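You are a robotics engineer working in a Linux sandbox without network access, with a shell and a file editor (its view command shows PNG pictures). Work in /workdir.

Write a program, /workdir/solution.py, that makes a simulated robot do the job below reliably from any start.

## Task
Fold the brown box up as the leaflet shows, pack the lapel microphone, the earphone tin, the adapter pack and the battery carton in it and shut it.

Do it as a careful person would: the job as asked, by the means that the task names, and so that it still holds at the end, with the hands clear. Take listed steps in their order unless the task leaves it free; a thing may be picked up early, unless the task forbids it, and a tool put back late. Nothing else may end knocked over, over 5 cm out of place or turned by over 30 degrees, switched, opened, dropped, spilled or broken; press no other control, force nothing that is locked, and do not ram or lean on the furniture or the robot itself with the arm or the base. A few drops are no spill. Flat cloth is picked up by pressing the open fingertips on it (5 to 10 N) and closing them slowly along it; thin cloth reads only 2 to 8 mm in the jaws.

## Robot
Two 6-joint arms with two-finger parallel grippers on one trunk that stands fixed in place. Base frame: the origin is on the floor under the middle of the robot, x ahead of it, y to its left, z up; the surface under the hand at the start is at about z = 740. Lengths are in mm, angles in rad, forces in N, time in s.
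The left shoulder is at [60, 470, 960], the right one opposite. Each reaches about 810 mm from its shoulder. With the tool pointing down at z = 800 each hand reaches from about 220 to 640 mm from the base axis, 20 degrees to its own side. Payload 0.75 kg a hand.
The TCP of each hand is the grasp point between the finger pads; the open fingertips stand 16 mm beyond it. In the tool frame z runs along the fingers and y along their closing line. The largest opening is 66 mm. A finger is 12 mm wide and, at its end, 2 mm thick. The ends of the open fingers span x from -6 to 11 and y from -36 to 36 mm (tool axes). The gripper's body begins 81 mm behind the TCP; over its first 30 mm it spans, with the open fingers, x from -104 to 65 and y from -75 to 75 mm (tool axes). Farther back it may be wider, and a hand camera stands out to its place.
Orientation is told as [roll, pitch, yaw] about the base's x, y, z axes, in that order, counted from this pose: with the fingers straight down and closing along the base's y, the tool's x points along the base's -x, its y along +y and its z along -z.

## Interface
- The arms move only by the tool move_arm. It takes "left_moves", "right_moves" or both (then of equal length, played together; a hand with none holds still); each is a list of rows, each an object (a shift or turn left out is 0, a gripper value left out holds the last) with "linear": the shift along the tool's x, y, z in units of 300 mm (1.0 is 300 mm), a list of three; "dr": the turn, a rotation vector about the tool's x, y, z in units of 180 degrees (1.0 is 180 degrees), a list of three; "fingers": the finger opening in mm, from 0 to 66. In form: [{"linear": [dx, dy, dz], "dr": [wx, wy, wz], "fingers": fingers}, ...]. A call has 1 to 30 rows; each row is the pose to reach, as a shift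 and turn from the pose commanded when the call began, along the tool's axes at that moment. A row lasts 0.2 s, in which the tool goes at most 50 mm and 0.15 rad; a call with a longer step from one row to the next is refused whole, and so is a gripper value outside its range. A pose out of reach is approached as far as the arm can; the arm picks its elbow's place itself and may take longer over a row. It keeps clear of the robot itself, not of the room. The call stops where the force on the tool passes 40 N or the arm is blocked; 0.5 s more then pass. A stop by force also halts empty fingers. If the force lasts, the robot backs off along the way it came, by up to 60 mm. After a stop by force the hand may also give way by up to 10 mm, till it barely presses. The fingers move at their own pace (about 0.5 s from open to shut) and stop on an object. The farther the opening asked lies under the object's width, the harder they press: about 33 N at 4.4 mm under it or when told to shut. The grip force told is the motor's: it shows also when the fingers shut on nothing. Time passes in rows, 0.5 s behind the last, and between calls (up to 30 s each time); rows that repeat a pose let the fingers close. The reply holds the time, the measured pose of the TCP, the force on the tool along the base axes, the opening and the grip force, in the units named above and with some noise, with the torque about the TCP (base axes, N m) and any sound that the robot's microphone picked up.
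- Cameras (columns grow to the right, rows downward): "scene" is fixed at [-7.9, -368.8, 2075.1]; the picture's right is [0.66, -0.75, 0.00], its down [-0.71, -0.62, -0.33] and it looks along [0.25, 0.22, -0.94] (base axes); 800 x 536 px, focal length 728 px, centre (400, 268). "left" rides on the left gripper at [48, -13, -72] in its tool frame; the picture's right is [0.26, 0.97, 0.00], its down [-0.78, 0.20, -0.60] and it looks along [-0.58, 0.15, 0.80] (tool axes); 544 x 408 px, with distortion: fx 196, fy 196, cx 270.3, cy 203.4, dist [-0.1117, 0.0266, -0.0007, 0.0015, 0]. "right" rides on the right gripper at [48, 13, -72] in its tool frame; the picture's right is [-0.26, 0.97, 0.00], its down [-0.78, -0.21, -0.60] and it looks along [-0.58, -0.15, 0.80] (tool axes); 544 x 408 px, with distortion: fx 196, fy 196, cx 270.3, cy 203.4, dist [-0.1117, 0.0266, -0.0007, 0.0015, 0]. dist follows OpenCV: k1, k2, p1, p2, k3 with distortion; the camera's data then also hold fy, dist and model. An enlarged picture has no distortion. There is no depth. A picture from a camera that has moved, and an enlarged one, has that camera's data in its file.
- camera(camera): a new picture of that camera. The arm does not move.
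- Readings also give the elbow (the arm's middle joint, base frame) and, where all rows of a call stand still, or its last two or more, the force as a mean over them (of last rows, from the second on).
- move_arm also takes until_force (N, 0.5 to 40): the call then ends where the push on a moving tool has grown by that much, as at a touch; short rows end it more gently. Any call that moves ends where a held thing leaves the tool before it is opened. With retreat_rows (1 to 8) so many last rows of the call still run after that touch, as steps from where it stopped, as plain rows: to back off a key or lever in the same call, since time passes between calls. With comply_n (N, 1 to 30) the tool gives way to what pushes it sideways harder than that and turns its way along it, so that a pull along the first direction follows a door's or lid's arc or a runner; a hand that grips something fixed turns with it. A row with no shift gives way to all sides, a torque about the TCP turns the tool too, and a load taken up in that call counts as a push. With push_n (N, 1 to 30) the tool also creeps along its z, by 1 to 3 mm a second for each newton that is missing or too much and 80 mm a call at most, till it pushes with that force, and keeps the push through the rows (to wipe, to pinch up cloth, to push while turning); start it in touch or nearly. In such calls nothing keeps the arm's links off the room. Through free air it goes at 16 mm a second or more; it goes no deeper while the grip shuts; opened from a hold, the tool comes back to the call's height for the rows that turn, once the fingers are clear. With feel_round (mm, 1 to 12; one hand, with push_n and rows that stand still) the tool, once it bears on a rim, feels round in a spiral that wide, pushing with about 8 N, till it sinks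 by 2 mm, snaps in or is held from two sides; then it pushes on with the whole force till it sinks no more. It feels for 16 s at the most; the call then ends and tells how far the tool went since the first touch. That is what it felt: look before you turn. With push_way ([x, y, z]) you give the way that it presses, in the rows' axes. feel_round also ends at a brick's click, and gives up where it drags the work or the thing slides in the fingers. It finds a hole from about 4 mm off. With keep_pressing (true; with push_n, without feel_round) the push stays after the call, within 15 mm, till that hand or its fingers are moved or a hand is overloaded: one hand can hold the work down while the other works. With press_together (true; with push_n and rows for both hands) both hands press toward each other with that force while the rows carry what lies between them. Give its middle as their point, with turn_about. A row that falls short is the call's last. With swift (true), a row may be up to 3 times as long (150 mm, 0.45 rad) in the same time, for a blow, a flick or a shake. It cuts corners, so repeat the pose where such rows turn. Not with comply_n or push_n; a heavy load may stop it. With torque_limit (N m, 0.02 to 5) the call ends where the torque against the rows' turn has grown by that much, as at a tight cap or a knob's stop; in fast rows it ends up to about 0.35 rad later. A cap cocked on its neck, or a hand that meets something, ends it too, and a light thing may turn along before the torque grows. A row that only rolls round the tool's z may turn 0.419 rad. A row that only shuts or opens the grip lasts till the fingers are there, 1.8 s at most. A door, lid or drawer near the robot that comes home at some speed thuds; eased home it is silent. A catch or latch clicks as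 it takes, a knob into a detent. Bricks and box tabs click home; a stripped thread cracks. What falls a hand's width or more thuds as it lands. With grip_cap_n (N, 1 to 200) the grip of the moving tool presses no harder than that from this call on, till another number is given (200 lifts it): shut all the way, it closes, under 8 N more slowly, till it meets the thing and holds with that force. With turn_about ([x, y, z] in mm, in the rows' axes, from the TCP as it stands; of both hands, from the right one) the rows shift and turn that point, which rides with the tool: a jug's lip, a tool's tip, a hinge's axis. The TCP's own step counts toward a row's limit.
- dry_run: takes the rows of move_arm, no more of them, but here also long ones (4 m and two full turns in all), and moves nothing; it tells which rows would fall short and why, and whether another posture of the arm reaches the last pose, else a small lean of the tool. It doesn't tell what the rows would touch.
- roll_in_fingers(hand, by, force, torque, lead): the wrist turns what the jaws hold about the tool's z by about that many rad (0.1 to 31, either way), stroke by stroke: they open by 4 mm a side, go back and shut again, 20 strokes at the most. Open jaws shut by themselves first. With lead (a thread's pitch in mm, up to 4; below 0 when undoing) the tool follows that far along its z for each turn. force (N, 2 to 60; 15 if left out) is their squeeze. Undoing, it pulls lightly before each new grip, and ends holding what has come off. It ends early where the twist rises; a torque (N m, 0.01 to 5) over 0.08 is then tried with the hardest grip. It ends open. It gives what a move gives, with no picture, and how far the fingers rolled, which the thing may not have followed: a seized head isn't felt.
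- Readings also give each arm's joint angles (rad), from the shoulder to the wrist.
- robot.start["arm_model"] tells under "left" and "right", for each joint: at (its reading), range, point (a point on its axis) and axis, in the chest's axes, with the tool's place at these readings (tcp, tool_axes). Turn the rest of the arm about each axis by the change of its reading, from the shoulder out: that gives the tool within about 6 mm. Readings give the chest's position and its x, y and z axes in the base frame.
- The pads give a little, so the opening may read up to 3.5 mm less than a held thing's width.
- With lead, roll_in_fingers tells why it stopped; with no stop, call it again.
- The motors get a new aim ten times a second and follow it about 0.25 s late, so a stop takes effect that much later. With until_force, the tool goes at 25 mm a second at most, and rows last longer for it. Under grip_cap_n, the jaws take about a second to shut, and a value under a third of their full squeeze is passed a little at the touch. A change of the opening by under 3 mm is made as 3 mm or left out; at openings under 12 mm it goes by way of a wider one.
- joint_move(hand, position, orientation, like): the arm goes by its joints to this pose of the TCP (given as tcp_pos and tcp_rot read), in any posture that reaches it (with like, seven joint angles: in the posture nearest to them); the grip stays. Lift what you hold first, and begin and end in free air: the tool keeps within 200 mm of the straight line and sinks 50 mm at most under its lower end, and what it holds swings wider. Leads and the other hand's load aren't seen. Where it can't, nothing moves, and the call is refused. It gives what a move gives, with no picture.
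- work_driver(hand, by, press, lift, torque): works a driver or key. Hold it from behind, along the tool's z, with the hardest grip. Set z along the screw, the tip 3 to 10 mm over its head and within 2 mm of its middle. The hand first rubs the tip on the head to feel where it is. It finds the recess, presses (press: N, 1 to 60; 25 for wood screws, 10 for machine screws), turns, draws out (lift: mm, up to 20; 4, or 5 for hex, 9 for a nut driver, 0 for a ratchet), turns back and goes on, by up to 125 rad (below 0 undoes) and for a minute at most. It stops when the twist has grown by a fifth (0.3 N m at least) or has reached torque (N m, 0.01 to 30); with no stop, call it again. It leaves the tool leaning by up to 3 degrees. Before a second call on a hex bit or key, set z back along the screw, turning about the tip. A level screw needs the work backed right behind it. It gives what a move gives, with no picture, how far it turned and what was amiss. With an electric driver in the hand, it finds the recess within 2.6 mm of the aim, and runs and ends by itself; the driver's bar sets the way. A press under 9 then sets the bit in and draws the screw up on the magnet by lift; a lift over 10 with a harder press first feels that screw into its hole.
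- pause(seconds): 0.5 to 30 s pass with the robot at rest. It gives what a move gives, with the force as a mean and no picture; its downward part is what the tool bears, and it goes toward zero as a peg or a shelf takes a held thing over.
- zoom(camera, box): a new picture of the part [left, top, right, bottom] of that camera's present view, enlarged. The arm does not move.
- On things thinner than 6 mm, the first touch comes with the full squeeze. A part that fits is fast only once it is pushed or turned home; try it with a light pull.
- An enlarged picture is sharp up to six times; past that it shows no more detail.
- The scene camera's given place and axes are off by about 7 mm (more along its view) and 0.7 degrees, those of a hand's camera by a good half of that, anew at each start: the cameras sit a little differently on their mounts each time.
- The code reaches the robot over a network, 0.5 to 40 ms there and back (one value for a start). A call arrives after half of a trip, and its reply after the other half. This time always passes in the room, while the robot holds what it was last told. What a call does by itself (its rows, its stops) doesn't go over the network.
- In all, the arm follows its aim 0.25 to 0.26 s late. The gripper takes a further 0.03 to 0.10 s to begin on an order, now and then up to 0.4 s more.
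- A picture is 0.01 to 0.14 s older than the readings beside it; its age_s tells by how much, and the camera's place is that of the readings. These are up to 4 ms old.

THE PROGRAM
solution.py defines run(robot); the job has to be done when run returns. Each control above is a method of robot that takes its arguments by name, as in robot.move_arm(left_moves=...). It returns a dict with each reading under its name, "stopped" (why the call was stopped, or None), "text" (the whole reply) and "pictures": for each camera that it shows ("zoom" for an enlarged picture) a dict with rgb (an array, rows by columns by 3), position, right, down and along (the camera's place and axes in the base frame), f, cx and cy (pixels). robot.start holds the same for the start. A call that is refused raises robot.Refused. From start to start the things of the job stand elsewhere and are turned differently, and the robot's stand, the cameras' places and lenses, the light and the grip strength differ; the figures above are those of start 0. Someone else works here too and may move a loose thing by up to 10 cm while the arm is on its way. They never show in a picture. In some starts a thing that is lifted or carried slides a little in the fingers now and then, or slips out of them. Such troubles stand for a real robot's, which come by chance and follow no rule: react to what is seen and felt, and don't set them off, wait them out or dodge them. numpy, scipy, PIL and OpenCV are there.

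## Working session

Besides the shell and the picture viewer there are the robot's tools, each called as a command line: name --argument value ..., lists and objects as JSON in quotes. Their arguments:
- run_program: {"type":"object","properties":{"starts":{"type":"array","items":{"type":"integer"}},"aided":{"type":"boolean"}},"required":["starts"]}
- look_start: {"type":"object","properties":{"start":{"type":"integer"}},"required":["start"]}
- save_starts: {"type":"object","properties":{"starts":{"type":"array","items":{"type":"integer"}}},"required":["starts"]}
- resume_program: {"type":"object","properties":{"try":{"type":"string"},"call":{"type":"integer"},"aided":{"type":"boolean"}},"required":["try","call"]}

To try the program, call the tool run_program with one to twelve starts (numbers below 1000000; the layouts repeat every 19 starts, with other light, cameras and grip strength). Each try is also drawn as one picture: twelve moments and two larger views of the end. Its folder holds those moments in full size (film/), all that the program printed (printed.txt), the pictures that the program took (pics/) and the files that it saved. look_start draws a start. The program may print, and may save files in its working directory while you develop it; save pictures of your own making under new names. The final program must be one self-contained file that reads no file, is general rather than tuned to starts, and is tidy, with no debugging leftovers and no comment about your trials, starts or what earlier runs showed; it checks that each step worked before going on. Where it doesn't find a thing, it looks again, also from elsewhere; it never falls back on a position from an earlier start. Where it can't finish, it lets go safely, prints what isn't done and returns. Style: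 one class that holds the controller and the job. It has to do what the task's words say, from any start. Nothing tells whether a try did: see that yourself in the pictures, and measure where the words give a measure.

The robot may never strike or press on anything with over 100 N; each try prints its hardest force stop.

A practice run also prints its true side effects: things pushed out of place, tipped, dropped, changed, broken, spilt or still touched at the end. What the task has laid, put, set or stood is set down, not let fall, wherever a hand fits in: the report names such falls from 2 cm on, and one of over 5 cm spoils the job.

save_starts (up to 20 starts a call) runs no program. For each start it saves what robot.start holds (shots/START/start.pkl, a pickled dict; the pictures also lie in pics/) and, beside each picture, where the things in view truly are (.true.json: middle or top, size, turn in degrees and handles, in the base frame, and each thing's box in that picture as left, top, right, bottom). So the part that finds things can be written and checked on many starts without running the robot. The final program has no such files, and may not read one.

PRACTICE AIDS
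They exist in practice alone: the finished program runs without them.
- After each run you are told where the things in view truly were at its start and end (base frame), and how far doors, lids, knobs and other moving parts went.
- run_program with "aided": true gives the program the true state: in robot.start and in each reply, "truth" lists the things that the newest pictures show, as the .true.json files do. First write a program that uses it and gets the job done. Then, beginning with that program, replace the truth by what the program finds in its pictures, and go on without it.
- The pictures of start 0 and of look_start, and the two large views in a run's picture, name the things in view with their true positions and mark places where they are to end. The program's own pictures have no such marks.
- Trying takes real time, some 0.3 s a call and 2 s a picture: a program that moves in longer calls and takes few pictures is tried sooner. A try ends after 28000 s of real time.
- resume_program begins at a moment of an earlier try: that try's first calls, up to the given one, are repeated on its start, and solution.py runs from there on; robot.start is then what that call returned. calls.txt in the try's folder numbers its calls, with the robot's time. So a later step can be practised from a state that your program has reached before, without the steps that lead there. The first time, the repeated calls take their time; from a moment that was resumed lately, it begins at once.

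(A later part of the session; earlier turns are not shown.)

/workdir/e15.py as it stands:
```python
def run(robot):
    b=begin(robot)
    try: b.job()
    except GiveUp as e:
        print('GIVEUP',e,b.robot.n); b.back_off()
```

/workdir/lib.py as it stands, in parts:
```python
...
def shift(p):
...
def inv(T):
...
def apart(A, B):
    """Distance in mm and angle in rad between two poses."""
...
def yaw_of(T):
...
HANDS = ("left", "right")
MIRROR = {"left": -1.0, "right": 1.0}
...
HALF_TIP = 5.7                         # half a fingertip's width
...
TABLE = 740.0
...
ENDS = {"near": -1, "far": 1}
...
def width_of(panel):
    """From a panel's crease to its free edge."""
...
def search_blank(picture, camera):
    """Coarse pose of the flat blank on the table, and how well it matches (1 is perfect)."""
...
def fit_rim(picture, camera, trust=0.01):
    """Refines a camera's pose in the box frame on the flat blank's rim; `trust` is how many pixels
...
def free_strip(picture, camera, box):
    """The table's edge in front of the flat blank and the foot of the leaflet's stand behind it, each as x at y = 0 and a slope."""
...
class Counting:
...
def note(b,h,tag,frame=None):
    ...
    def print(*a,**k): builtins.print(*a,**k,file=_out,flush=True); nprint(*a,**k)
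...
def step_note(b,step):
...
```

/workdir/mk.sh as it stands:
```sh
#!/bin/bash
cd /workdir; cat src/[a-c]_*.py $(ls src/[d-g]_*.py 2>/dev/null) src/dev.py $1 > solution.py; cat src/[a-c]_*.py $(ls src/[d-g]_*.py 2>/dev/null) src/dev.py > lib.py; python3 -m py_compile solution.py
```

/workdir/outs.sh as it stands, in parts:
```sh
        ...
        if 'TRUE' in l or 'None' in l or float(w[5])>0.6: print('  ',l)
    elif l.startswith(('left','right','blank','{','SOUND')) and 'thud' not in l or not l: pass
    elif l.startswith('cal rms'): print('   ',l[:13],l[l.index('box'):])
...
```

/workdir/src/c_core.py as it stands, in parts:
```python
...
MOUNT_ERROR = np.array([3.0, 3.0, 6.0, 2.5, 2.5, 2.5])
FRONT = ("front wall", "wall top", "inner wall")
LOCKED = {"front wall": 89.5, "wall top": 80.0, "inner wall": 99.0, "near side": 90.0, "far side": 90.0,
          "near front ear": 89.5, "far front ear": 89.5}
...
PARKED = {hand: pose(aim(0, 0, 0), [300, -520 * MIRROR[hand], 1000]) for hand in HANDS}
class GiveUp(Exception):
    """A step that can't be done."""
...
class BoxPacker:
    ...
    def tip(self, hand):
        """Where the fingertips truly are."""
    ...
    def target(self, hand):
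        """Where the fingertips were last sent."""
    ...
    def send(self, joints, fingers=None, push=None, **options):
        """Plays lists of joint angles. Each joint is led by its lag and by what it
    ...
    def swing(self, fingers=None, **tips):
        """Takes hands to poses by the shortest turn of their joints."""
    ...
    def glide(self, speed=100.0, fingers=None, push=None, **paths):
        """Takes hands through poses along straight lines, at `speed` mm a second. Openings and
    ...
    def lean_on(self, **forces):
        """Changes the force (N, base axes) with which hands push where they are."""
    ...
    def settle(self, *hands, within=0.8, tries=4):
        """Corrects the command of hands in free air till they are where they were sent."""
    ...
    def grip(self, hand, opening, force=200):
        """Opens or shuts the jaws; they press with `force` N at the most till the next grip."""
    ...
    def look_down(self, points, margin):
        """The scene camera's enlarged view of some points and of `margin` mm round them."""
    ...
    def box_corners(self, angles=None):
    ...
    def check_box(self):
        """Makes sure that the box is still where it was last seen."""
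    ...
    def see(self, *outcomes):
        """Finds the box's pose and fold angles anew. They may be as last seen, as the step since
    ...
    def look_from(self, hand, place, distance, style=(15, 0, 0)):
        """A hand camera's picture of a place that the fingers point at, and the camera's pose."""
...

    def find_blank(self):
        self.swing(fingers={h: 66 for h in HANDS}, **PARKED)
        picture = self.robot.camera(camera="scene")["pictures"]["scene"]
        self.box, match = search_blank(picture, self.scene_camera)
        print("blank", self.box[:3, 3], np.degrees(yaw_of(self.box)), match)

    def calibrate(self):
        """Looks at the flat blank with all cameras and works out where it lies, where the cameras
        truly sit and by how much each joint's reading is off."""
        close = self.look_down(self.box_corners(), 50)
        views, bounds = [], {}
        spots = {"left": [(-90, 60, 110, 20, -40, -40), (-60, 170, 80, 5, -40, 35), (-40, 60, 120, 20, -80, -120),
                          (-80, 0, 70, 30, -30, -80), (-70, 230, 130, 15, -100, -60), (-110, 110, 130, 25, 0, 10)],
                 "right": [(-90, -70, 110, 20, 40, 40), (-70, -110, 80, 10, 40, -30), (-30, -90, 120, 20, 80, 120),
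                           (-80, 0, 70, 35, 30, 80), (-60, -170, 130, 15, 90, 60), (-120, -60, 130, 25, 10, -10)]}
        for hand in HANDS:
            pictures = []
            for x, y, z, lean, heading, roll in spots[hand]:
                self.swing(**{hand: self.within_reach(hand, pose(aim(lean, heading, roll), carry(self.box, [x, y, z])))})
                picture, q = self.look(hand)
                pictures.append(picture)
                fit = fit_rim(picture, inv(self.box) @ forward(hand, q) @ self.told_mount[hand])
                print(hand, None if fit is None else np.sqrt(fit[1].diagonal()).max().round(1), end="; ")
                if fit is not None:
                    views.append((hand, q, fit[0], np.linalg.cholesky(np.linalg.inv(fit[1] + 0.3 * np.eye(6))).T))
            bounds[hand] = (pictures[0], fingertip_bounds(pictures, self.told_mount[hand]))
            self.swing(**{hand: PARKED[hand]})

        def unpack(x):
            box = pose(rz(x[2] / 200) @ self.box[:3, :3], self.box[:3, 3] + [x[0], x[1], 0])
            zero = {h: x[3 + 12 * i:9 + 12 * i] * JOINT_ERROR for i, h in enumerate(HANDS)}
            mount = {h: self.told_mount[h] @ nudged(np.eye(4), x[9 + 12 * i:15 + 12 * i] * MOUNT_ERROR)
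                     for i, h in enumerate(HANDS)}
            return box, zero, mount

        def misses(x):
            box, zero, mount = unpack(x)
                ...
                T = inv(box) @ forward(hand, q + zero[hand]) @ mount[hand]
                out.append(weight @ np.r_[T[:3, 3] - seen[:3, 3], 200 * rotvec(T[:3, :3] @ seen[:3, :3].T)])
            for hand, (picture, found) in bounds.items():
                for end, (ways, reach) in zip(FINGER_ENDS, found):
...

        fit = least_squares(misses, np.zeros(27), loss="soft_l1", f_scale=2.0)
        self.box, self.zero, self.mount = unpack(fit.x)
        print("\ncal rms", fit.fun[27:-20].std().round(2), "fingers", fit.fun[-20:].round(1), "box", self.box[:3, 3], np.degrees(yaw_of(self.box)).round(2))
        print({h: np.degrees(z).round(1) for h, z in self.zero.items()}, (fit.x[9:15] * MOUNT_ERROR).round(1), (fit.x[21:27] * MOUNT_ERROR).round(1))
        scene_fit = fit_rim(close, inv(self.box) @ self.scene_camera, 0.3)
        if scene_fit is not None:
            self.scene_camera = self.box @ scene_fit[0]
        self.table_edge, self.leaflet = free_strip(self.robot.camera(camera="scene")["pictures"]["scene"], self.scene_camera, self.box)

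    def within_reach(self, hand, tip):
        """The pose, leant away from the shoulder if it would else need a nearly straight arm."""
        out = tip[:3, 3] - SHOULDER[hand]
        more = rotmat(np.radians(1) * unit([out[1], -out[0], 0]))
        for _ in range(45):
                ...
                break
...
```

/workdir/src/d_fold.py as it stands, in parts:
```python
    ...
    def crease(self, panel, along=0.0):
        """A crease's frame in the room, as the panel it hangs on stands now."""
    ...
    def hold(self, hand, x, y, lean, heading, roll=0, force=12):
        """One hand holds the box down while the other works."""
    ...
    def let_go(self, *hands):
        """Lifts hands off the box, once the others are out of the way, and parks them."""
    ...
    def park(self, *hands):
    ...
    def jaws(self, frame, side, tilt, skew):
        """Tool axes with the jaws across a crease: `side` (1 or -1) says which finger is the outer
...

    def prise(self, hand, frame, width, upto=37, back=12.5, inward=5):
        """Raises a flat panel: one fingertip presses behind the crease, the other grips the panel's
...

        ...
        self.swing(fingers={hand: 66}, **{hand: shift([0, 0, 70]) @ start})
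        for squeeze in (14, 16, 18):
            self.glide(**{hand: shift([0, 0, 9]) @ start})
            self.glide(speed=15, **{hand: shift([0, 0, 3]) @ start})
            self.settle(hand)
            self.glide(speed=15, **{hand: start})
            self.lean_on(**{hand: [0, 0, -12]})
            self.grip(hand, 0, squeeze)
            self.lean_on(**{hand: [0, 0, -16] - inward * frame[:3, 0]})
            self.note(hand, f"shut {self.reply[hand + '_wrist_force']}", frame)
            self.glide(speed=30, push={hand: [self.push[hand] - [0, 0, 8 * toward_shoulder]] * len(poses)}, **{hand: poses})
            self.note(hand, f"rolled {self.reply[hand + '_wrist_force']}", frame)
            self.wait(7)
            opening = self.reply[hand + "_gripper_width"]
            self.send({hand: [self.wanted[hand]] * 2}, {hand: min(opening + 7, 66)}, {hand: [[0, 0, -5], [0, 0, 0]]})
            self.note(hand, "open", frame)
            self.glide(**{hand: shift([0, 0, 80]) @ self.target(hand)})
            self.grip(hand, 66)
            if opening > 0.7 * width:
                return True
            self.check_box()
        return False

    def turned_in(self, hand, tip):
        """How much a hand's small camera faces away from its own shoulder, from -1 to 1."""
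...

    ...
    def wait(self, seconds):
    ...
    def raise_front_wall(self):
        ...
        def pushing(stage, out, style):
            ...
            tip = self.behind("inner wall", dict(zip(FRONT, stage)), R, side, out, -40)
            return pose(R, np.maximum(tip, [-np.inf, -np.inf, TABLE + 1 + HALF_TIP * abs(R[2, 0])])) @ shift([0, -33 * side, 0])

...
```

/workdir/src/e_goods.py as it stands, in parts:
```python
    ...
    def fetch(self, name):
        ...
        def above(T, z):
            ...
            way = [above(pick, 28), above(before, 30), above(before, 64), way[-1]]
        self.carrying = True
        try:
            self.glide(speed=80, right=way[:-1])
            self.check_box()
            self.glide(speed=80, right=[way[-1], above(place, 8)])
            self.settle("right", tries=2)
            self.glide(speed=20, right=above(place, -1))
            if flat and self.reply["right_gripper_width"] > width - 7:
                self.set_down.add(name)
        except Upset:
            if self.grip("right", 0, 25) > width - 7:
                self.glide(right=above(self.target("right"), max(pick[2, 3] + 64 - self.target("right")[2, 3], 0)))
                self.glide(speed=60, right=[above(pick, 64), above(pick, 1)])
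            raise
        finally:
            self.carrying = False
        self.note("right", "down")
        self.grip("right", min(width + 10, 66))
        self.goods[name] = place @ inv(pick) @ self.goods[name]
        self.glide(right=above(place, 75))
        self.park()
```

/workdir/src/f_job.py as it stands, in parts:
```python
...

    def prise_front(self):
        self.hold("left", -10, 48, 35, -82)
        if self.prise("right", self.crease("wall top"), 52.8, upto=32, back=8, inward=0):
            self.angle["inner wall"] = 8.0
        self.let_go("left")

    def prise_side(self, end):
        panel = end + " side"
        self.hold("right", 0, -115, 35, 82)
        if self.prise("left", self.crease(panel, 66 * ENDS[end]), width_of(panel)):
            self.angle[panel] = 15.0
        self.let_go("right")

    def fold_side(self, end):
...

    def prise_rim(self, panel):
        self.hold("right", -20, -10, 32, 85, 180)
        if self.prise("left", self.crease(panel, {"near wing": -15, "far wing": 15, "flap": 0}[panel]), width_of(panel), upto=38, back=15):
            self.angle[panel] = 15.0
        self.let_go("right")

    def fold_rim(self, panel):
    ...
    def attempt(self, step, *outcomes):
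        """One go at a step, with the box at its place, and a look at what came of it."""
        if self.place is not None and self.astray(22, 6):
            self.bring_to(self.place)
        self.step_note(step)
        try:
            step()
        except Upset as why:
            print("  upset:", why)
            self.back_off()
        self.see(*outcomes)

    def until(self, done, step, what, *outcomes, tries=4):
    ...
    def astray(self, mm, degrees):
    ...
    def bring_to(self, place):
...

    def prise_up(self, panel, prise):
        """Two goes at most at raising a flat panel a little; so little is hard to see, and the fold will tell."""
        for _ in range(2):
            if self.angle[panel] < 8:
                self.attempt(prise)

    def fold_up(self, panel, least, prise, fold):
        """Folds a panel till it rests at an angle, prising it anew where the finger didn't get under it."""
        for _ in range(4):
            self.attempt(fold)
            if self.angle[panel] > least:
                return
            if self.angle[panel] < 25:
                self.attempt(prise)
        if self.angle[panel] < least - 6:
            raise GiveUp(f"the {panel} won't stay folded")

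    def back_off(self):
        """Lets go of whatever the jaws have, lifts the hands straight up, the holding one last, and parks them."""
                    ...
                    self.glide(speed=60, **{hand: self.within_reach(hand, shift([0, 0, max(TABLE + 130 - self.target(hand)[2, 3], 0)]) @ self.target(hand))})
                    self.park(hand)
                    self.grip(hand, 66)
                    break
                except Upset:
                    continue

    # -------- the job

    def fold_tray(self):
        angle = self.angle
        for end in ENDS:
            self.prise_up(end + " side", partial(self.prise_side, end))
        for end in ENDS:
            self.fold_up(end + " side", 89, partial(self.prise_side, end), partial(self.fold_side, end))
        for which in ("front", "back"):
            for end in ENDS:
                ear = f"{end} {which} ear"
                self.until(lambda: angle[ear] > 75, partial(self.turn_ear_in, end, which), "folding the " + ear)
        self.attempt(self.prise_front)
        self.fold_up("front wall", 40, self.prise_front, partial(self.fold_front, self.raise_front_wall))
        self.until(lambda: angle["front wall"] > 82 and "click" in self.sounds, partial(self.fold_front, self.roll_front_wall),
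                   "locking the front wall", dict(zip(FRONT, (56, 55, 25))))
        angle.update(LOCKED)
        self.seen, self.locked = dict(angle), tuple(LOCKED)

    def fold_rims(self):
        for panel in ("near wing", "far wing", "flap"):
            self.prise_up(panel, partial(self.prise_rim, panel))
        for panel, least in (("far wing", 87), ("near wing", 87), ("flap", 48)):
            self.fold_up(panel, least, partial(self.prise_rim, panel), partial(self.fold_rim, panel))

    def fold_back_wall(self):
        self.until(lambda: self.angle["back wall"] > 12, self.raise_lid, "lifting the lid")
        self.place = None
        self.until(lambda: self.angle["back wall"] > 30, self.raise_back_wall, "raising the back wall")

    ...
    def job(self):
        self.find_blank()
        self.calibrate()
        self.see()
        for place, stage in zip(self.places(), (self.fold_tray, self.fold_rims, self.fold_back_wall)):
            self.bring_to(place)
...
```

```bash
cd /workdir; cp -r src tmp/src_055; grep -h "^blank" runs/0[45]*/out.txt | awk '{print $NF}' | sort -n | sed -n '1,3p;$p'; grep -h "^cal rms" runs/0[45]*/out.txt | awk '{print $3}' | sort -n | tr '\n' ' '; echo; grep -h "^left" runs/05*/out.txt | head -12
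python3 - <<'Q'
import re
def sub(f,a,b):
    s=open(f).read(); assert s.count(a)==1,(f,a,s.count(a)); open(f,'w').write(s.replace(a,b))
f='src/d_fold.py'
sub(f,'TABLE + 1 + HALF_TIP * abs(R[2, 0])','TABLE + 3 + HALF_TIP * abs(R[2, 0])')
s=open(f).read()
i=s.index("        for squeeze in (14, 16, 18):"); j=s.index("    def turned_in")
s=s[:i]+'''        self.glide(**{hand: shift([0, 0, 9]) @ start})
        self.glide(speed=15, **{hand: shift([0, 0, 3]) @ start})
        self.settle(hand)
        self.glide(speed=15, **{hand: start})
        self.lean_on(**{hand: [0, 0, -12]})
        self.grip(hand, 0, squeeze)
        self.lean_on(**{hand: [0, 0, -16] - inward * frame[:3, 0]})
        self.note(hand, f"shut {self.reply[hand + '_wrist_force']}", frame)
        self.glide(speed=30, push={hand: [self.push[hand] - [0, 0, 8 * toward_shoulder]] * len(poses)}, **{hand: poses})
        self.note(hand, f"rolled {self.reply[hand + '_wrist_force']}", frame)
        self.wait(7)
        opening = self.reply[hand + "_gripper_width"]
        self.send({hand: [self.wanted[hand]] * 2}, {hand: min(opening + 7, 66)}, {hand: [[0, 0, -5], [0, 0, 0]]})
        self.note(hand, "open", frame)
        self.glide(**{hand: shift([0, 0, 80]) @ self.target(hand)})
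        self.grip(hand, 66)
        return opening > 0.7 * width

'''+s[j:]
s=s.replace("def prise(self, hand, frame, width, upto=37","def prise(self, hand, frame, width, squeeze, upto=37")
open(f,'w').write(s)
f='src/f_job.py'
sub(f,'''    def prise_front(self):
        self.hold("left", -10, 48, 35, -82)
        if self.prise("right", self.crease("wall top"), 52.8, upto=32, back=8, inward=0):
            self.angle["inner wall"] = 8.0
        self.let_go("left")
''','''    def prise_front(self, squeeze):
        self.hold("left", -10, 48, 35, -82)
        held = self.prise("right", self.crease("wall top"), 52.8, squeeze, upto=32, back=8, inward=0)
        self.angle["inner wall"] = 10.0 * held
        self.let_go("left")
        return held
''')
sub(f,'''    def prise_side(self, end):
        panel = end + " side"
        self.hold("right", 0, -115, 35, 82)
        if self.prise("left", self.crease(panel, 66 * ENDS[end]), width_of(panel)):
            self.angle[panel] = 15.0
        self.let_go("right")
''','''    def prise_side(self, end, squeeze):
        panel = end + " side"
        self.hold("right", 0, -115, 35, 82)
        held = self.prise("left", self.crease(panel, 66 * ENDS[end]), width_of(panel), squeeze)
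        self.angle[panel] = 15.0 * held
        self.let_go("right")
        return held
''')
sub(f,'''    def prise_rim(self, panel):
        self.hold("right", -20, -10, 32, 85, 180)
        if self.prise("left", self.crease(panel, {"near wing": -15, "far wing": 15, "flap": 0}[panel]), width_of(panel), upto=38, back=15):
            self.angle[panel] = 15.0
        self.let_go("right")
''','''    def prise_rim(self, panel, squeeze):
        along = {"near wing": -15, "far wing": 15, "flap": 0}[panel]
        self.hold("right", -20, -10, 32, 85, 180)
        held = self.prise("left", self.crease(panel, along), width_of(panel), squeeze, upto=38, back=15)
        self.angle[panel] = 15.0 * held
        self.let_go("right")
        return held
''')
sub(f,'''        """One go at a step, with the box at its place, and a look at what came of it."""
        if self.place is not None and self.astray(22, 6):
            self.bring_to(self.place)
        self.step_note(step)
        try:
            step()
        except Upset as why:
            print("  upset:", why)
            self.back_off()
        self.see(*outcomes)
''','''        """One go at a step, with the box at its place, and a look at what came of it. Gives what the step gives."""
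        if self.place is not None and self.astray(22, 6):
            self.bring_to(self.place)
        self.step_note(step)
        try:
            result = step()
        except Upset as why:
            print("  upset:", why)
            result = self.back_off()
        self.see(*outcomes)
        return result
''')
s=open(f).read()
i=s.index("    def prise_up"); j=s.index("    def back_off")
s=s[:i]+'''    def prise_up(self, panel, prise):
        """Raises a flat panel a little, squeezing harder whenever its edge has slipped out of the jaws."""
        for squeeze in (14, 16, 18):
            if self.attempt(partial(prise, squeeze)) and self.angle[panel] > 4:
                return

    def fold_up(self, panel, least, fold, prise):
        """Folds a panel till it rests at an angle, prising it anew where the finger didn't get under it."""
        for _ in range(4):
            self.attempt(fold)
            if self.angle[panel] > least:
                return
            if self.angle[panel] < 25:
                prise()
        if self.angle[panel] < least - 6:
            raise GiveUp(f"the {panel} won't stay folded")

'''+s[j:]
i=s.index("    def fold_tray"); j=s.index("    def fold_back_wall")
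s=s[:i]+'''    def fold_tray(self):
        angle = self.angle
        prises = {end: partial(self.prise_up, end + " side", partial(self.prise_side, end)) for end in ENDS}
        for prise in prises.values():
            prise()
        for end, prise in prises.items():
            self.fold_up(end + " side", 89, partial(self.fold_side, end), prise)
        for which in ("front", "back"):
            for end in ENDS:
                ear = f"{end} {which} ear"
                self.until(lambda: angle[ear] > 75, partial(self.turn_ear_in, end, which), "folding the " + ear)
        prise = partial(self.prise_up, "inner wall", self.prise_front)
        prise()
        self.fold_up("front wall", 40, partial(self.fold_front, self.raise_front_wall), prise)
        self.until(lambda: angle["front wall"] > 82 and "click" in self.sounds, partial(self.fold_front, self.roll_front_wall),
                   "locking the front wall", dict(zip(FRONT, (56, 55, 25))))
        angle.update(LOCKED)
        self.seen, self.locked = dict(angle), tuple(LOCKED)

    def fold_rims(self):
        prises = {panel: partial(self.prise_up, panel, partial(self.prise_rim, panel)) for panel in ("near wing", "far wing", "flap")}
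        for prise in prises.values():
            prise()
        for panel, least in (("far wing", 87), ("near wing", 87), ("flap", 48)):
            self.fold_up(panel, least, partial(self.fold_rim, panel), prises[panel])

'''+s[j:]
s=s.replace('''        self.find_blank()
        self.calibrate()
        self.see()
''','''        if not any(self.find_blank() and self.calibrate() for _ in range(3)):
            raise GiveUp("the flat blank can't be made out")
        self.see()
''')
open(f,'w').write(s)

f='src/c_core.py'
s=open(f).read()
i=s.index("    def find_blank"); j=s.index("    def calibrate")
s=s[:i]+'''    def find_blank(self):
        """Looks for the flat blank with the scene camera and, unless that shows it clearly, with the hands'."""
        self.swing(fingers={h: 66 for h in HANDS}, **PARKED)
        found = [search_blank(self.robot.camera(camera="scene")["pictures"]["scene"], self.scene_camera)]
        for hand in HANDS if found[0][1] < 0.6 else ():
            found.append(search_blank(*self.look_from(hand, [430, -100 * MIRROR[hand], TABLE], 260)))
            self.park()
        self.box, match = max(found, key=lambda f: f[1])
        print("blank", self.box[:3, 3], np.degrees(yaw_of(self.box)), match)
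        return match > 0.3

'''+s[j:]
s=s.replace('''        truly sit and by how much each joint's reading is off."""
        close = self.look_down(self.box_corners(), 50)
        views, bounds = [], {}
''','''        truly sit and by how much each joint's reading is off. Tells whether the views agree."""
        def from_the_scene():
            fit = fit_rim(self.look_down(self.box_corners(), 50), inv(self.box) @ self.scene_camera, 0.3)
            return fit and inv(fit[0])

        before, views, bounds = from_the_scene(), [], {}
''')
s=s.replace('''            self.swing(**{hand: PARKED[hand]})

        def unpack''','''            self.park(hand)
        after = from_the_scene()
        print("scene", before is not None and after is not None and np.round(apart(before, after), 3))
        if before is None or after is None or np.greater(apart(before, after), (4, 0.02)).any():
            return False

        def unpack''')
i=s.index("        self.box, self.zero, self.mount = unpack(fit.x)"); j=s.index("    def within_reach")
s=s[:i]+'''        print("\\ncal rms", fit.fun[27:-20].std().round(2), "fingers", fit.fun[-20:].round(1), "box", unpack(fit.x)[0][:3, 3], np.degrees(yaw_of(unpack(fit.x)[0])).round(2))
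        if min(sum(view[0] == hand for view in views) for hand in HANDS) < 3 or np.median(abs(fit.fun)) > 2:
            return False
        self.box, self.zero, self.mount = unpack(fit.x)
        print({h: np.degrees(z).round(1) for h, z in self.zero.items()}, (fit.x[9:15] * MOUNT_ERROR).round(1), (fit.x[21:27] * MOUNT_ERROR).round(1), np.median(abs(fit.fun)).round(2))
        self.scene_camera = self.box @ inv(after)
        self.table_edge, self.leaflet = free_strip(self.robot.camera(camera="scene")["pictures"]["scene"], self.scene_camera, self.box)
        return True

'''+s[j:]
open(f,'w').write(s)
Q
grep -n "scene_fit\|fit_rim" *.py | grep -v "^lib\|^solution" | head
```

```text
0.7908196
0.79088634
0.8679941
0.9555708
0.5 0.55 0.58 0.58 0.59 0.64 0.65 0.76 0.81 0.9 0.92 0.95 1.14 1.14 1.2 
left (165, np.float64(0.3)); left (110, np.float64(0.5)); left (135, np.float64(1.0)); left (128, np.float64(0.8)); left (207, np.float64(0.5)); left (166, np.float64(0.5)); right (183, np.float64(0.7)); right (104, np.float64(0.6)); right (180, np.float64(0.6)); right (164, np.float64(0.9)); right (215, np.float64(0.5)); right (170, np.float64(0.5)); 
left (151, np.float64(0.7)); left (112, np.float64(0.4)); left (141, np.float64(0.8)); left (120, np.float64(1.2)); left (191, np.float64(0.5)); left (179, np.float64(0.4)); right (182, np.float64(0.4)); right (93, np.float64(0.7)); right (181, np.float64(0.7)); right (157, np.float64(1.1)); right (191, np.float64(0.6)); right (153, np.float64(1.3)); 
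left (167, np.float64(0.3)); left (114, np.float64(0.5)); left (138, np.float64(1.0)); left (121, np.float64(0.8)); left (213, np.float64(0.5)); left (178, np.float64(0.6)); right (209, np.float64(0.5)); right (93, np.float64(0.8)); right (180, np.float64(0.6)); right (160, np.float64(1.0)); right (206, np.float64(0.6)); right (164, np.float64(1.1)); 
left (152, np.float64(0.7)); left (111, np.float64(0.5)); left (100, np.float64(1.5)); left (92, np.float64(1.5)); left (185, np.float64(0.6)); left (163, np.float64(0.5)); right (174, np.float64(0.4)); right (85, np.float64(0.6)); right (194, np.float64(0.6)); right (153, np.float64(1.0)); right (200, np.float64(0.6)); right (152, np.float64(1.0)); 
left (166, np.float64(0.3)); left (113, np.float64(0.5)); left (135, np.float64(1.0)); left (129, np.float64(0.7)); left (208, np.float64(0.5)); left (168, np.float64(0.5)); right (185, np.float64(0.7)); right (104, np.float64(0.6)); right (180, np.float64(0.7)); right (165, np.float64(1.0)); right (217, np.float64(0.5)); right (170, np.float64(0.5)); 
left (151, np.float64(0.6)); left (114, np.float64(0.5)); left (140, np.float64(0.7)); left (120, np.float64(1.2)); left (191, np.float64(0.5)); left (180, np.float64(0.4)); right (183, np.float64(0.4)); right (93, np.float64(0.7)); right (180, np.float64(0.6)); right (156, np.float64(0.9)); right (190, np.float64(0.6)); right (153, np.float64(1.2)); 
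left (152, np.float64(0.6)); left (108, np.float64(0.5)); left (99, np.float64(1.5)); left (93, np.float64(1.3)); left (184, np.float64(0.6)); left (162, np.float64(0.5)); right (175, np.float64(0.4)); right (88, np.float64(0.7)); right (196, np.float64(0.6)); right (153, np.float64(1.0)); right (201, np.float64(0.6)); right (152, np.float64(1.0)); 
left 0.8; left 0.4; left 0.6; left 1.2; left 0.6; left 0.3; right 0.4; right 1.0; right 0.6; right 0.9; right 0.7; right 1.1; 
left 1.2; left 1.5; left 0.8; left 2.7; left 0.8; left 0.5; right 0.6; right 1.2; right None; right 1.6; right 0.7; right 1.7; 
vt3.py:12:    fit=fit_rim(d['pic'],inv(d['box'])@camera_pose(d['pic']),0.3)
```

```bash
cd /workdir; python3 - <<'Q'
def sub(f,a,b):
    s=open(f).read(); assert s.count(a)==1,(f,a,s.count(a)); open(f,'w').write(s.replace(a,b))
f='src/c_core.py'
sub(f,'''            fit = fit_rim(self.look_down(self.box_corners(), 50), inv(self.box) @ self.scene_camera, 0.3)
            return fit and inv(fit[0])
''','''            coarse = inv(self.box) @ self.scene_camera
            fit = fit_rim(self.look_down(self.box_corners(), 50), coarse, 0.3)
            print("scene fit", bool(fit))
            return inv(fit[0] if fit else coarse)
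''')
sub(f,'''        print("scene", before is not None and after is not None and np.round(apart(before, after), 3))
        if before is None or after is None or np.greater(apart(before, after), (4, 0.02)).any():''','''        print("scene", np.round(apart(before, after), 3))
        if np.greater(apart(before, after), (4, 0.02)).any():''')
f='src/e_goods.py'
s=open(f).read()
i=s.index("        self.carrying = True"); 
s=s[:i]+'''        self.carrying = True
        try:
            self.glide(speed=80, right=way[:-1])
            self.check_box()
            self.glide(speed=80, right=[way[-1], above(place, 14)])
            self.settle("right", tries=2)
            self.glide(speed=20, right=above(place, -1))
        except Upset:
            if self.grip("right", 0, 25) < width - 7:
                raise
            if apart(self.tip("right"), place)[0] > 18:
                self.glide(right=above(self.target("right"), max(pick[2, 3] + 64 - self.target("right")[2, 3], 0)))
                self.glide(speed=60, right=[above(pick, 64), above(pick, 1)])
                raise
        finally:
            self.carrying = False
        self.note("right", "down")
        if flat and self.reply["right_gripper_width"] > width - 7:
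            self.set_down.add(name)
        self.grip("right", min(width + 10, 66))
        self.goods[name] = place @ inv(pick) @ self.goods[name]
        self.glide(right=above(place, 75))
        self.park()
'''
open(f,'w').write(s)
Q
sed -i "s/elif l.startswith(('left','right','blank','{','SOUND'))/elif l.startswith(('left','right','blank','{','SOUND','scene fit True','edge'))/" outs.sh; ./mk.sh e15.py
```

```text
(no output)
```

run_program --starts '[9,101,102,103,104,105,106,107]' --aided true

```text
start 9: the program ran to its end; ended at 1690 s after 940 calls; force stops 0; side effects: none; picture: runs/056_start9/film.png
truly, at the start (base frame, mm): brown box middle [476.0, 38.0, 741.0], turned 6.0 degrees; lapel microphone middle [539.0, -254.0, 754.0], turned -83.0 degrees; brown box inside top [476.0, 40.0, 743.0], turned 6.0 degrees; earphone tin middle [458.0, -260.0, 754.0], turned -86.0 degrees; adapter pack middle [383.0, -266.0, 754.0], turned -89.0 degrees; battery carton middle [317.0, -271.0, 753.0], turned -82.0 degrees; brown box left side middle [355.0, 25.0, 741.0], turned to 0.0 degrees (shut 90.0, open 0.0); goods tray middle [431.0, -263.0, 745.0], turned -86.0 degrees; brown box left front ear middle [368.0, -92.0, 741.0], turned to -0.0 degrees (shut 90.0, open 0.0); brown box left back ear middle [343.0, 140.0, 741.0], turned to 0.0 degrees (shut 90.0, open 0.0); brown box inner wall middle [494.0, -132.0, 741.0], turned to 0.0 degrees (shut 90.0, open 0.0); brown box front wall middle [488.0, -77.0, 741.0], turned to -0.0 degrees (shut 90.0, open 0.0); brown box wall top middle [491.0, -105.0, 741.0], turned to -0.0 degrees (shut 90.0, open 0.0); brown box back wall middle [463.0, 154.0, 741.0], turned to -0.0 degrees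 (shut 90.0, open 0.0); brown box left lid wing middle [341.0, 255.0, 741.0], turned to 0.0 degrees (shut 90.0, open 0.0); brown box lid middle [452.0, 264.0, 741.0], turned to 0.0 degrees (shut 90.0, open 0.0)
truly, at the end (base frame, mm): brown box middle [426.0, -54.0, 741.0], turned 1.0 degrees; lapel microphone middle [460.0, -84.0, 753.0], turned -89.0 degrees; brown box inside top [426.0, -53.0, 743.0], turned 1.0 degrees; goods tray middle [431.0, -263.0, 745.0], turned -86.0 degrees; brown box left front ear middle [360.0, -144.0, 766.0], turned to 89.6 degrees (shut 90.0, open 0.0); brown box wall top middle [428.0, -143.0, 791.0], turned to 80.8 degrees (shut 90.0, open 0.0)
truly, parts that move: brown box left side turns from 90 (shut) to 0 (open) degrees: 0 at the start, 0 to 159.7 on the way, 89.9 at the end; brown box left front ear turns from 90 (shut) to 0 (open) degrees: -0 at the start, -74.3 to 142.7 on the way, 89.6 at the end; brown box left back ear turns from 90 (shut) to 0 (open) degrees: 0 at the start, -74.3 to 146.2 on the way, 89.4 at the end; brown box inner wall turns from 90 (shut) to 0 (open) degrees: 0 at the start, -0.1 to 109.2 on the way, 98.2 at the end; brown box front wall turns from 90 (shut) to 0 (open) degrees: -0 at the start, -0.3 to 90.7 on the way, 89.5 at the end; brown box wall top turns from 90 (shut) to 0 (open) degrees: -0 at the start, -0.5 to 98.1 on the way, 80.8 at the end; brown box back wall turns from 90 (shut) to 0 (open) degrees: -0 at the start, -0.5 to 90.5 on the way, 87.5 at the end; brown box left lid wing turns from 90 (shut) to 0 (open) degrees: 0 at the start, 0 to 157.9 on the way, 90.8 at the end

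start 101: the program ran to its end; ended at 1515 s after 858 calls; force stops 0; side effects: none; picture: runs/056_start101/film.png
truly, at the start (base frame, mm): brown box middle [469.0, -11.0, 741.0], turned -10.0 degrees; lapel microphone middle [556.0, -283.0, 754.0], turned -93.0 degrees; brown box inside top [469.0, -9.0, 743.0], turned -10.0 degrees; earphone tin middle [476.0, -273.0, 754.0], turned -96.0 degrees; adapter pack middle [401.0, -265.0, 754.0], turned -99.0 degrees; battery carton middle [335.0, -257.0, 753.0], turned -92.0 degrees; brown box left side middle [349.0, 11.0, 741.0], turned to 0.0 degrees (shut 90.0, open 0.0); brown box left back ear middle [370.0, 124.0, 741.0], turned to 0.0 degrees (shut 90.0, open 0.0); brown box back wall middle [489.0, 104.0, 741.0], turned to -0.0 degrees (shut 90.0, open 0.0); brown box left front ear middle [329.0, -105.0, 741.0], turned to -0.0 degrees (shut 90.0, open 0.0); goods tray middle [449.0, -270.0, 745.0], turned -96.0 degrees; brown box left lid wing middle [400.0, 236.0, 741.0], turned to 0.0 degrees (shut 90.0, open 0.0); brown box front wall middle [448.0, -125.0, 741.0], turned to -0.0 degrees (shut 90.0, open 0.0); brown box lid middle [509.0, 213.0, 741.0], turned to 0.0 degrees (shut 90.0, open 0.0); brown box wall top middle [443.0, -153.0, 741.0], turned to -0.0 degrees (shut 90.0, open 0.0); brown box inner wall middle [438.0, -180.0, 741.0], turned to 0.0 degrees (shut 90.0, open 0.0)
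truly, at the end (base frame, mm): brown box middle [437.0, -54.0, 741.0], turned 3.0 degrees; brown box inside top [436.0, -52.0, 743.0], turned 3.0 degrees; goods tray middle [458.0, -271.0, 745.0], turned -97.0 degrees
truly, parts that move: brown box left side turns from 90 (shut) to 0 (open) degrees: 0 at the start, 0 to 160.9 on the way, 89.9 at the end; brown box left back ear turns from 90 (shut) to 0 (open) degrees: 0 at the start, -78.8 to 145.5 on the way, 89.4 at the end; brown box back wall turns from 90 (shut) to 0 (open) degrees: -0 at the start, -0.7 to 90.5 on the way, 87.6 at the end; brown box left front ear turns from 90 (shut) to 0 (open) degrees: -0 at the start, -78.9 to 140.9 on the way, 89.6 at the end; brown box left lid wing turns from 90 (shut) to 0 (open) degrees: 0 at the start, 0 to 155.5 on the way, 89.6 at the end; brown box front wall turns from 90 (shut) to 0 (open) degrees: -0 at the start, -0.3 to 90.6 on the way, 89.5 at the end; brown box lid turns from 90 (shut) to 0 (open) degrees: 0 at the start, -1.1 to 94.4 on the way, 94.4 at the end; brown box wall top turns from 90 (shut) to 0 (open) degrees: -0 at the start, -0.2 to 96.9 on the way, 81.4 at the end

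start 102: the program ran to its end; ended at 1519 s after 862 calls; force stops 0; side effects: none; picture: runs/056_start102/film.png
truly, at the start (base frame, mm): brown box middle [424.0, 43.0, 741.0], turned 14.0 degrees; lapel microphone middle [542.0, -299.0, 754.0], turned -96.0 degrees; brown box inside top [423.0, 45.0, 743.0], turned 14.0 degrees; earphone tin middle [462.0, -286.0, 754.0], turned -99.0 degrees; adapter pack middle [388.0, -274.0, 754.0], turned -102.0 degrees; battery carton middle [322.0, -263.0, 753.0], turned -95.0 degrees; brown box left side middle [306.0, 15.0, 741.0], turned to 0.0 degrees (shut 90.0, open 0.0); brown box left front ear middle [334.0, -99.0, 741.0], turned to -0.0 degrees (shut 90.0, open 0.0); brown box left back ear middle [279.0, 127.0, 741.0], turned to 0.0 degrees (shut 90.0, open 0.0); goods tray middle [435.0, -282.0, 745.0], turned -99.0 degrees; brown box front wall middle [451.0, -70.0, 741.0], turned to -0.0 degrees (shut 90.0, open 0.0); brown box wall top middle [458.0, -97.0, 741.0], turned to -0.0 degrees (shut 90.0, open 0.0); brown box back wall middle [396.0, 156.0, 741.0], turned to -0.0 degrees (shut 90.0, open 0.0); brown box inner wall middle [464.0, -123.0, 741.0], turned to 0.0 degrees (shut 90.0, open 0.0); brown box left lid wing middle [261.0, 241.0, 741.0], turned to 0.0 degrees (shut 90.0, open 0.0); brown box right side middle [541.0, 72.0, 741.0], turned to 0.0 degrees (shut 90.0, open 0.0)
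truly, at the end (base frame, mm): brown box middle [435.0, -54.0, 741.0], turned 2.0 degrees; lapel microphone middle [470.0, -80.0, 753.0], turned -88.0 degrees; brown box inside top [435.0, -52.0, 743.0], turned 2.0 degrees; goods tray middle [435.0, -282.0, 745.0], turned -99.0 degrees
truly, parts that move: brown box left side turns from 90 (shut) to 0 (open) degrees: 0 at the start, 0 to 159 on the way, 89.9 at the end; brown box left front ear turns from 90 (shut) to 0 (open) degrees: -0 at the start, -72.3 to 144.2 on the way, 89.6 at the end; brown box left back ear turns from 90 (shut) to 0 (open) degrees: 0 at the start, -72.3 to 146.7 on the way, 89.4 at the end; brown box front wall turns from 90 (shut) to 0 (open) degrees: -0 at the start, -0.2 to 90.6 on the way, 89.5 at the end; brown box wall top turns from 90 (shut) to 0 (open) degrees: -0 at the start, -0 to 97.8 on the way, 80.9 at the end; brown box back wall turns from 90 (shut) to 0 (open) degrees: -0 at the start, -0.6 to 90.5 on the way, 87.5 at the end; brown box inner wall turns from 90 (shut) to 0 (open) degrees: 0 at the start, -0.3 to 109.3 on the way, 98.2 at the end; brown box left lid wing turns from 90 (shut) to 0 (open) degrees: 0 at the start, 0 to 150.2 on the way, 88.1 at the end

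start 103: the program ran to its end; ended at 1376 s after 789 calls; force stops 0; side effects: none; picture: runs/056_start103/film.png
truly, at the start (base frame, mm): brown box middle [461.0, 8.0, 741.0], turned -3.0 degrees; lapel microphone middle [584.0, -334.0, 754.0], turned -99.0 degrees; brown box inside top [461.0, 10.0, 743.0], turned -3.0 degrees; earphone tin middle [505.0, -317.0, 754.0], turned -102.0 degrees; adapter pack middle [431.0, -301.0, 754.0], turned -105.0 degrees; battery carton middle [366.0, -287.0, 753.0], turned -98.0 degrees; brown box left side middle [340.0, 15.0, 741.0], turned to 0.0 degrees (shut 90.0, open 0.0); brown box left back ear middle [346.0, 130.0, 741.0], turned to 0.0 degrees (shut 90.0, open 0.0); brown box left front ear middle [334.0, -103.0, 741.0], turned to -0.0 degrees (shut 90.0, open 0.0); brown box back wall middle [467.0, 125.0, 741.0], turned to -0.0 degrees (shut 90.0, open 0.0); brown box front wall middle [455.0, -108.0, 741.0], turned to -0.0 degrees (shut 90.0, open 0.0); brown box left lid wing middle [362.0, 244.0, 741.0], turned to 0.0 degrees (shut 90.0, open 0.0); brown box wall top middle [453.0, -136.0, 741.0], turned to -0.0 degrees (shut 90.0, open 0.0); brown box inner wall middle [452.0, -163.0, 741.0], turned to 0.0 degrees (shut 90.0, open 0.0); brown box lid middle [472.0, 235.0, 741.0], turned to 0.0 degrees (shut 90.0, open 0.0); brown box right side middle [582.0, 2.0, 741.0], turned to 0.0 degrees (shut 90.0, open 0.0)
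truly, at the end (base frame, mm): brown box middle [424.0, -49.0, 741.0], turned 0.0 degrees; brown box inside top [424.0, -47.0, 743.0], turned 0.0 degrees; goods tray middle [478.0, -311.0, 745.0], turned -102.0 degrees
truly, parts that move: brown box left side turns from 90 (shut) to 0 (open) degrees: 0 at the start, 0 to 159.4 on the way, 90 at the end; brown box left back ear turns from 90 (shut) to 0 (open) degrees: 0 at the start, -74.2 to 146.7 on the way, 89.4 at the end; brown box left front ear turns from 90 (shut) to 0 (open) degrees: -0 at the start, -74.2 to 144.5 on the way, 89.6 at the end; brown box back wall turns from 90 (shut) to 0 (open) degrees: -0 at the start, -0.7 to 90.5 on the way, 87.5 at the end; brown box front wall turns from 90 (shut) to 0 (open) degrees: -0 at the start, -0.2 to 90.6 on the way, 89.5 at the end; brown box left lid wing turns from 90 (shut) to 0 (open) degrees: 0 at the start, 0 to 150.8 on the way, 87.9 at the end; brown box wall top turns from 90 (shut) to 0 (open) degrees: -0 at the start, -0 to 98.2 on the way, 80.3 at the end; brown box inner wall turns from 90 (shut) to 0 (open) degrees: 0 at the start, -0.3 to 109.4 on the way, 98.7 at the end

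start 104: the program ran to its end; ended at 366 s after 215 calls; force stops 4, the hardest at 40 N; side effects: none; picture: runs/056_start104/film.png
truly, at the start (base frame, mm): brown box middle [476.0, 38.0, 741.0], turned 6.0 degrees; lapel microphone middle [539.0, -254.0, 754.0], turned -83.0 degrees; brown box inside top [476.0, 40.0, 743.0], turned 6.0 degrees; earphone tin middle [458.0, -260.0, 754.0], turned -86.0 degrees; adapter pack middle [383.0, -266.0, 754.0], turned -89.0 degrees; battery carton middle [317.0, -271.0, 753.0], turned -82.0 degrees; brown box left side middle [355.0, 25.0, 741.0], turned to 0.0 degrees (shut 90.0, open 0.0); brown box left front ear middle [368.0, -92.0, 741.0], turned to -0.0 degrees (shut 90.0, open 0.0); brown box left back ear middle [343.0, 140.0, 741.0], turned to 0.0 degrees (shut 90.0, open 0.0); brown box front wall middle [488.0, -77.0, 741.0], turned to -0.0 degrees (shut 90.0, open 0.0); brown box wall top middle [491.0, -105.0, 741.0], turned to -0.0 degrees (shut 90.0, open 0.0); brown box back wall middle [463.0, 154.0, 741.0], turned to -0.0 degrees (shut 90.0, open 0.0); brown box inner wall middle [494.0, -132.0, 741.0], turned to 0.0 degrees (shut 90.0, open 0.0); goods tray middle [431.0, -263.0, 745.0], turned -86.0 degrees; brown box left lid wing middle [341.0, 255.0, 741.0], turned to 0.0 degrees (shut 90.0, open 0.0); brown box right side middle [596.0, 51.0, 741.0], turned to 0.0 degrees (shut 90.0, open 0.0)
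truly, at the end (base frame, mm): brown box middle [447.0, 140.0, 858.0], turned 90.0 degrees; lapel microphone middle [539.0, -254.0, 754.0], turned -83.0 degrees; brown box inside top [449.0, 139.0, 858.0], turned 90.0 degrees; earphone tin middle [458.0, -260.0, 754.0], turned -86.0 degrees; adapter pack middle [383.0, -266.0, 754.0], turned -89.0 degrees; battery carton middle [317.0, -271.0, 753.0], turned -82.0 degrees; goods tray middle [431.0, -263.0, 745.0], turned -86.0 degrees
truly, parts that move: brown box left side turns from 90 (shut) to 0 (open) degrees: 0 at the start, 0 to 160.1 on the way, 63.9 at the end; brown box left front ear turns from 90 (shut) to 0 (open) degrees: -0 at the start, -75.7 to 28.6 on the way, 28.6 at the end; brown box left back ear turns from 90 (shut) to 0 (open) degrees: 0 at the start, -75.6 to 0.2 on the way, -42.9 at the end; brown box front wall turns from 90 (shut) to 0 (open) degrees: -0 at the start, -8.5 to 0.1 on the way, -1.1 at the end; brown box wall top turns from 90 (shut) to 0 (open) degrees: -0 at the start, -0 to 4.2 on the way, 0.6 at the end; brown box back wall turns from 90 (shut) to 0 (open) degrees: -0 at the start, -1.5 to 6.5 on the way, -1.5 at the end; brown box inner wall turns from 90 (shut) to 0 (open) degrees: 0 at the start, 0 to 1.9 on the way, 1.1 at the end; brown box left lid wing turns from 90 (shut) to 0 (open) degrees: 0 at the start, 0 to 0.1 on the way, 0.1 at the end

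start 105: the program ran to its end; ended at 829 s after 450 calls; force stops 1, the hardest at 40 N; side effects: none; picture: runs/056_start105/film.png
truly, at the start (base frame, mm): brown box middle [467.0, 3.0, 741.0], turned 6.0 degrees; lapel microphone middle [480.0, -278.0, 754.0], turned -89.0 degrees; brown box inside top [467.0, 4.0, 743.0], turned 6.0 degrees; earphone tin middle [400.0, -275.0, 754.0], turned -92.0 degrees; adapter pack middle [325.0, -271.0, 754.0], turned -95.0 degrees; battery carton middle [258.0, -268.0, 753.0], turned -88.0 degrees; brown box left side middle [346.0, -10.0, 741.0], turned to 0.0 degrees (shut 90.0, open 0.0); brown box left back ear middle [335.0, 106.0, 741.0], turned to 0.0 degrees (shut 90.0, open 0.0); brown box left front ear middle [358.0, -126.0, 741.0], turned to -0.0 degrees (shut 90.0, open 0.0); goods tray middle [373.0, -273.0, 745.0], turned -92.0 degrees; brown box back wall middle [455.0, 118.0, 741.0], turned to -0.0 degrees (shut 90.0, open 0.0); brown box front wall middle [479.0, -113.0, 741.0], turned to -0.0 degrees (shut 90.0, open 0.0); brown box wall top middle [481.0, -141.0, 741.0], turned to -0.0 degrees (shut 90.0, open 0.0); brown box left lid wing middle [333.0, 221.0, 741.0], turned to 0.0 degrees (shut 90.0, open 0.0); brown box inner wall middle [484.0, -168.0, 741.0], turned to 0.0 degrees (shut 90.0, open 0.0); brown box lid middle [444.0, 229.0, 741.0], turned to 0.0 degrees (shut 90.0, open 0.0)
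truly, at the end (base frame, mm): brown box middle [438.0, 75.0, 742.0], turned -3.0 degrees; lapel microphone middle [480.0, -278.0, 754.0], turned -89.0 degrees; brown box inside top [438.0, 77.0, 743.0], turned -3.0 degrees; earphone tin middle [400.0, -275.0, 754.0], turned -92.0 degrees; adapter pack middle [325.0, -271.0, 754.0], turned -95.0 degrees; battery carton middle [258.0, -268.0, 753.0], turned -88.0 degrees; brown box lid flap middle [456.0, 409.0, 742.0], turned to 0.2 degrees (shut 90.0, open 0.0); brown box left lid wing middle [340.0, 312.0, 742.0], turned to 0.2 degrees (shut 90.0, open 0.0); goods tray middle [373.0, -273.0, 745.0], turned -92.0 degrees; brown box lid middle [450.0, 302.0, 741.0], turned to 0.0 degrees (shut 90.0, open 0.0); brown box left back ear middle [373.0, 168.0, 767.0], turned to 88.6 degrees (shut 90.0, open 0.0); brown box right lid wing middle [562.0, 299.0, 742.0], turned to 0.1 degrees (shut 90.0, open 0.0)
truly, parts that move: brown box left side turns from 90 (shut) to 0 (open) degrees: 0 at the start, 0 to 158.8 on the way, 88.8 at the end; brown box left back ear turns from 90 (shut) to 0 (open) degrees: 0 at the start, -71.6 to 150.1 on the way, 88.6 at the end; brown box left front ear turns from 90 (shut) to 0 (open) degrees: -0 at the start, -71.6 to 143.9 on the way, 68.9 at the end; brown box back wall turns from 90 (shut) to 0 (open) degrees: -0 at the start, -0 to 8.5 on the way, -0 at the end; brown box front wall turns from 90 (shut) to 0 (open) degrees: -0 at the start, -0.3 to 21.9 on the way, 7.5 at the end; brown box wall top turns from 90 (shut) to 0 (open) degrees: -0 at the start, -1.8 to 14.5 on the way, 1.4 at the end; brown box left lid wing turns from 90 (shut) to 0 (open) degrees: 0 at the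 start, 0 to 0.3 on the way, 0.2 at the end; brown box inner wall turns from 90 (shut) to 0 (open) degrees: 0 at the start, -0.5 to 101.3 on the way, 58.4 at the end

start 106: the program ran to its end; ended at 1646 s after 942 calls; force stops 1, the hardest at 40 N; side effects: none; picture: runs/056_start106/film.png
truly, at the start (base frame, mm): brown box middle [405.0, 19.0, 741.0], turned -3.0 degrees; lapel microphone middle [550.0, -258.0, 754.0], turned -76.0 degrees; brown box inside top [405.0, 21.0, 743.0], turned -3.0 degrees; earphone tin middle [471.0, -274.0, 754.0], turned -79.0 degrees; adapter pack middle [397.0, -289.0, 754.0], turned -82.0 degrees; battery carton middle [332.0, -302.0, 753.0], turned -75.0 degrees; brown box left side middle [284.0, 25.0, 741.0], turned to 0.0 degrees (shut 90.0, open 0.0); brown box front wall middle [399.0, -97.0, 741.0], turned to -0.0 degrees (shut 90.0, open 0.0); brown box back wall middle [411.0, 135.0, 741.0], turned to -0.0 degrees (shut 90.0, open 0.0); brown box left front ear middle [278.0, -92.0, 741.0], turned to -0.0 degrees (shut 90.0, open 0.0); brown box left back ear middle [290.0, 141.0, 741.0], turned to 0.0 degrees (shut 90.0, open 0.0); brown box wall top middle [397.0, -125.0, 741.0], turned to -0.0 degrees (shut 90.0, open 0.0); brown box right side middle [526.0, 12.0, 741.0], turned to 0.0 degrees (shut 90.0, open 0.0); brown box inner wall middle [395.0, -152.0, 741.0], turned to 0.0 degrees (shut 90.0, open 0.0); brown box right front ear middle [519.0, -105.0, 741.0], turned to -0.0 degrees (shut 90.0, open 0.0); brown box right back ear middle [532.0, 128.0, 741.0], turned to 0.0 degrees (shut 90.0, open 0.0)
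truly, at the end (base frame, mm): brown box middle [427.0, -56.0, 741.0], turned 3.0 degrees; lapel microphone middle [462.0, -82.0, 753.0], turned -88.0 degrees; brown box inside top [427.0, -54.0, 743.0], turned 3.0 degrees; goods tray middle [444.0, -280.0, 745.0], turned -79.0 degrees
truly, parts that move: brown box left side turns from 90 (shut) to 0 (open) degrees: 0 at the start, 0 to 160.6 on the way, 89.9 at the end; brown box front wall turns from 90 (shut) to 0 (open) degrees: -0 at the start, -0.3 to 90.8 on the way, 89.5 at the end; brown box back wall turns from 90 (shut) to 0 (open) degrees: -0 at the start, -0.7 to 90.5 on the way, 87.6 at the end; brown box left front ear turns from 90 (shut) to 0 (open) degrees: -0 at the start, -77.6 to 141.5 on the way, 89.6 at the end; brown box left back ear turns from 90 (shut) to 0 (open) degrees: 0 at the start, -77.6 to 146.1 on the way, 89.4 at the end; brown box wall top turns from 90 (shut) to 0 (open) degrees: -0 at the start, -0.5 to 98.3 on the way, 81.3 at the end; brown box right side turns from 90 (shut) to 0 (open) degrees: 0 at the start, 0 to 154.2 on the way, 89.8 at the end; brown box inner wall turns from 90 (shut) to 0 (open) degrees: 0 at the start, -0.2 to 109 on the way, 97.8 at the end

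start 107: the program ran to its end; ended at 1462 s after 832 calls; force stops 0; side effects: none; picture: runs/056_start107/film.png
truly, at the start (base frame, mm): brown box middle [471.0, 11.0, 741.0], turned 7.0 degrees; lapel microphone middle [641.0, -275.0, 754.0], turned -93.0 degrees; brown box inside top [471.0, 12.0, 743.0], turned 7.0 degrees; earphone tin middle [560.0, -267.0, 754.0], turned -96.0 degrees; adapter pack middle [486.0, -259.0, 754.0], turned -99.0 degrees; battery carton middle [419.0, -253.0, 753.0], turned -92.0 degrees; brown box left back ear middle [337.0, 112.0, 741.0], turned to 0.0 degrees (shut 90.0, open 0.0); brown box left side middle [351.0, -3.0, 741.0], turned to -0.0 degrees (shut 90.0, open 0.0); brown box back wall middle [458.0, 126.0, 741.0], turned to -0.0 degrees (shut 90.0, open 0.0); brown box left lid wing middle [334.0, 227.0, 741.0], turned to 0.0 degrees (shut 90.0, open 0.0); brown box lid middle [445.0, 236.0, 741.0], turned to -0.0 degrees (shut 90.0, open 0.0); brown box left front ear middle [364.0, -120.0, 741.0], turned to -0.0 degrees (shut 90.0, open 0.0); brown box front wall middle [484.0, -105.0, 741.0], turned to -0.0 degrees (shut 90.0, open 0.0); brown box right back ear middle [578.0, 140.0, 741.0], turned to 0.0 degrees (shut 90.0, open 0.0); brown box right side middle [591.0, 25.0, 741.0], turned to 0.0 degrees (shut 90.0, open 0.0); brown box wall top middle [488.0, -132.0, 741.0], turned to -0.0 degrees (shut 90.0, open 0.0)
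truly, at the end (base frame, mm): brown box middle [443.0, -58.0, 741.0], turned -1.0 degrees; lapel microphone middle [477.0, -82.0, 753.0], turned -91.0 degrees; brown box inside top [443.0, -57.0, 743.0], turned -1.0 degrees; goods tray middle [535.0, -264.0, 745.0], turned -96.0 degrees
truly, parts that move: brown box left back ear turns from 90 (shut) to 0 (open) degrees: 0 at the start, -73.2 to 145.2 on the way, 89.4 at the end; brown box left side turns from 90 (shut) to 0 (open) degrees: -0 at the start, -0.1 to 159.3 on the way, 89.9 at the end; brown box back wall turns from 90 (shut) to 0 (open) degrees: -0 at the start, -0.1 to 90.5 on the way, 87.6 at the end; brown box left lid wing turns from 90 (shut) to 0 (open) degrees: 0 at the start, 0 to 156 on the way, 89.4 at the end; brown box lid turns from 90 (shut) to 0 (open) degrees: -0 at the start, -1.3 to 94.1 on the way, 94.1 at the end; brown box left front ear turns from 90 (shut) to 0 (open) degrees: -0 at the start, -73.2 to 144.2 on the way, 89.6 at the end; brown box front wall turns from 90 (shut) to 0 (open) degrees: -0 at the start, -0.3 to 90.6 on the way, 89.5 at the end; brown box right back ear turns from 90 (shut) to 0 (open) degrees: 0 at the start, -68.8 to 146.6 on the way, 89.4 at the end
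```

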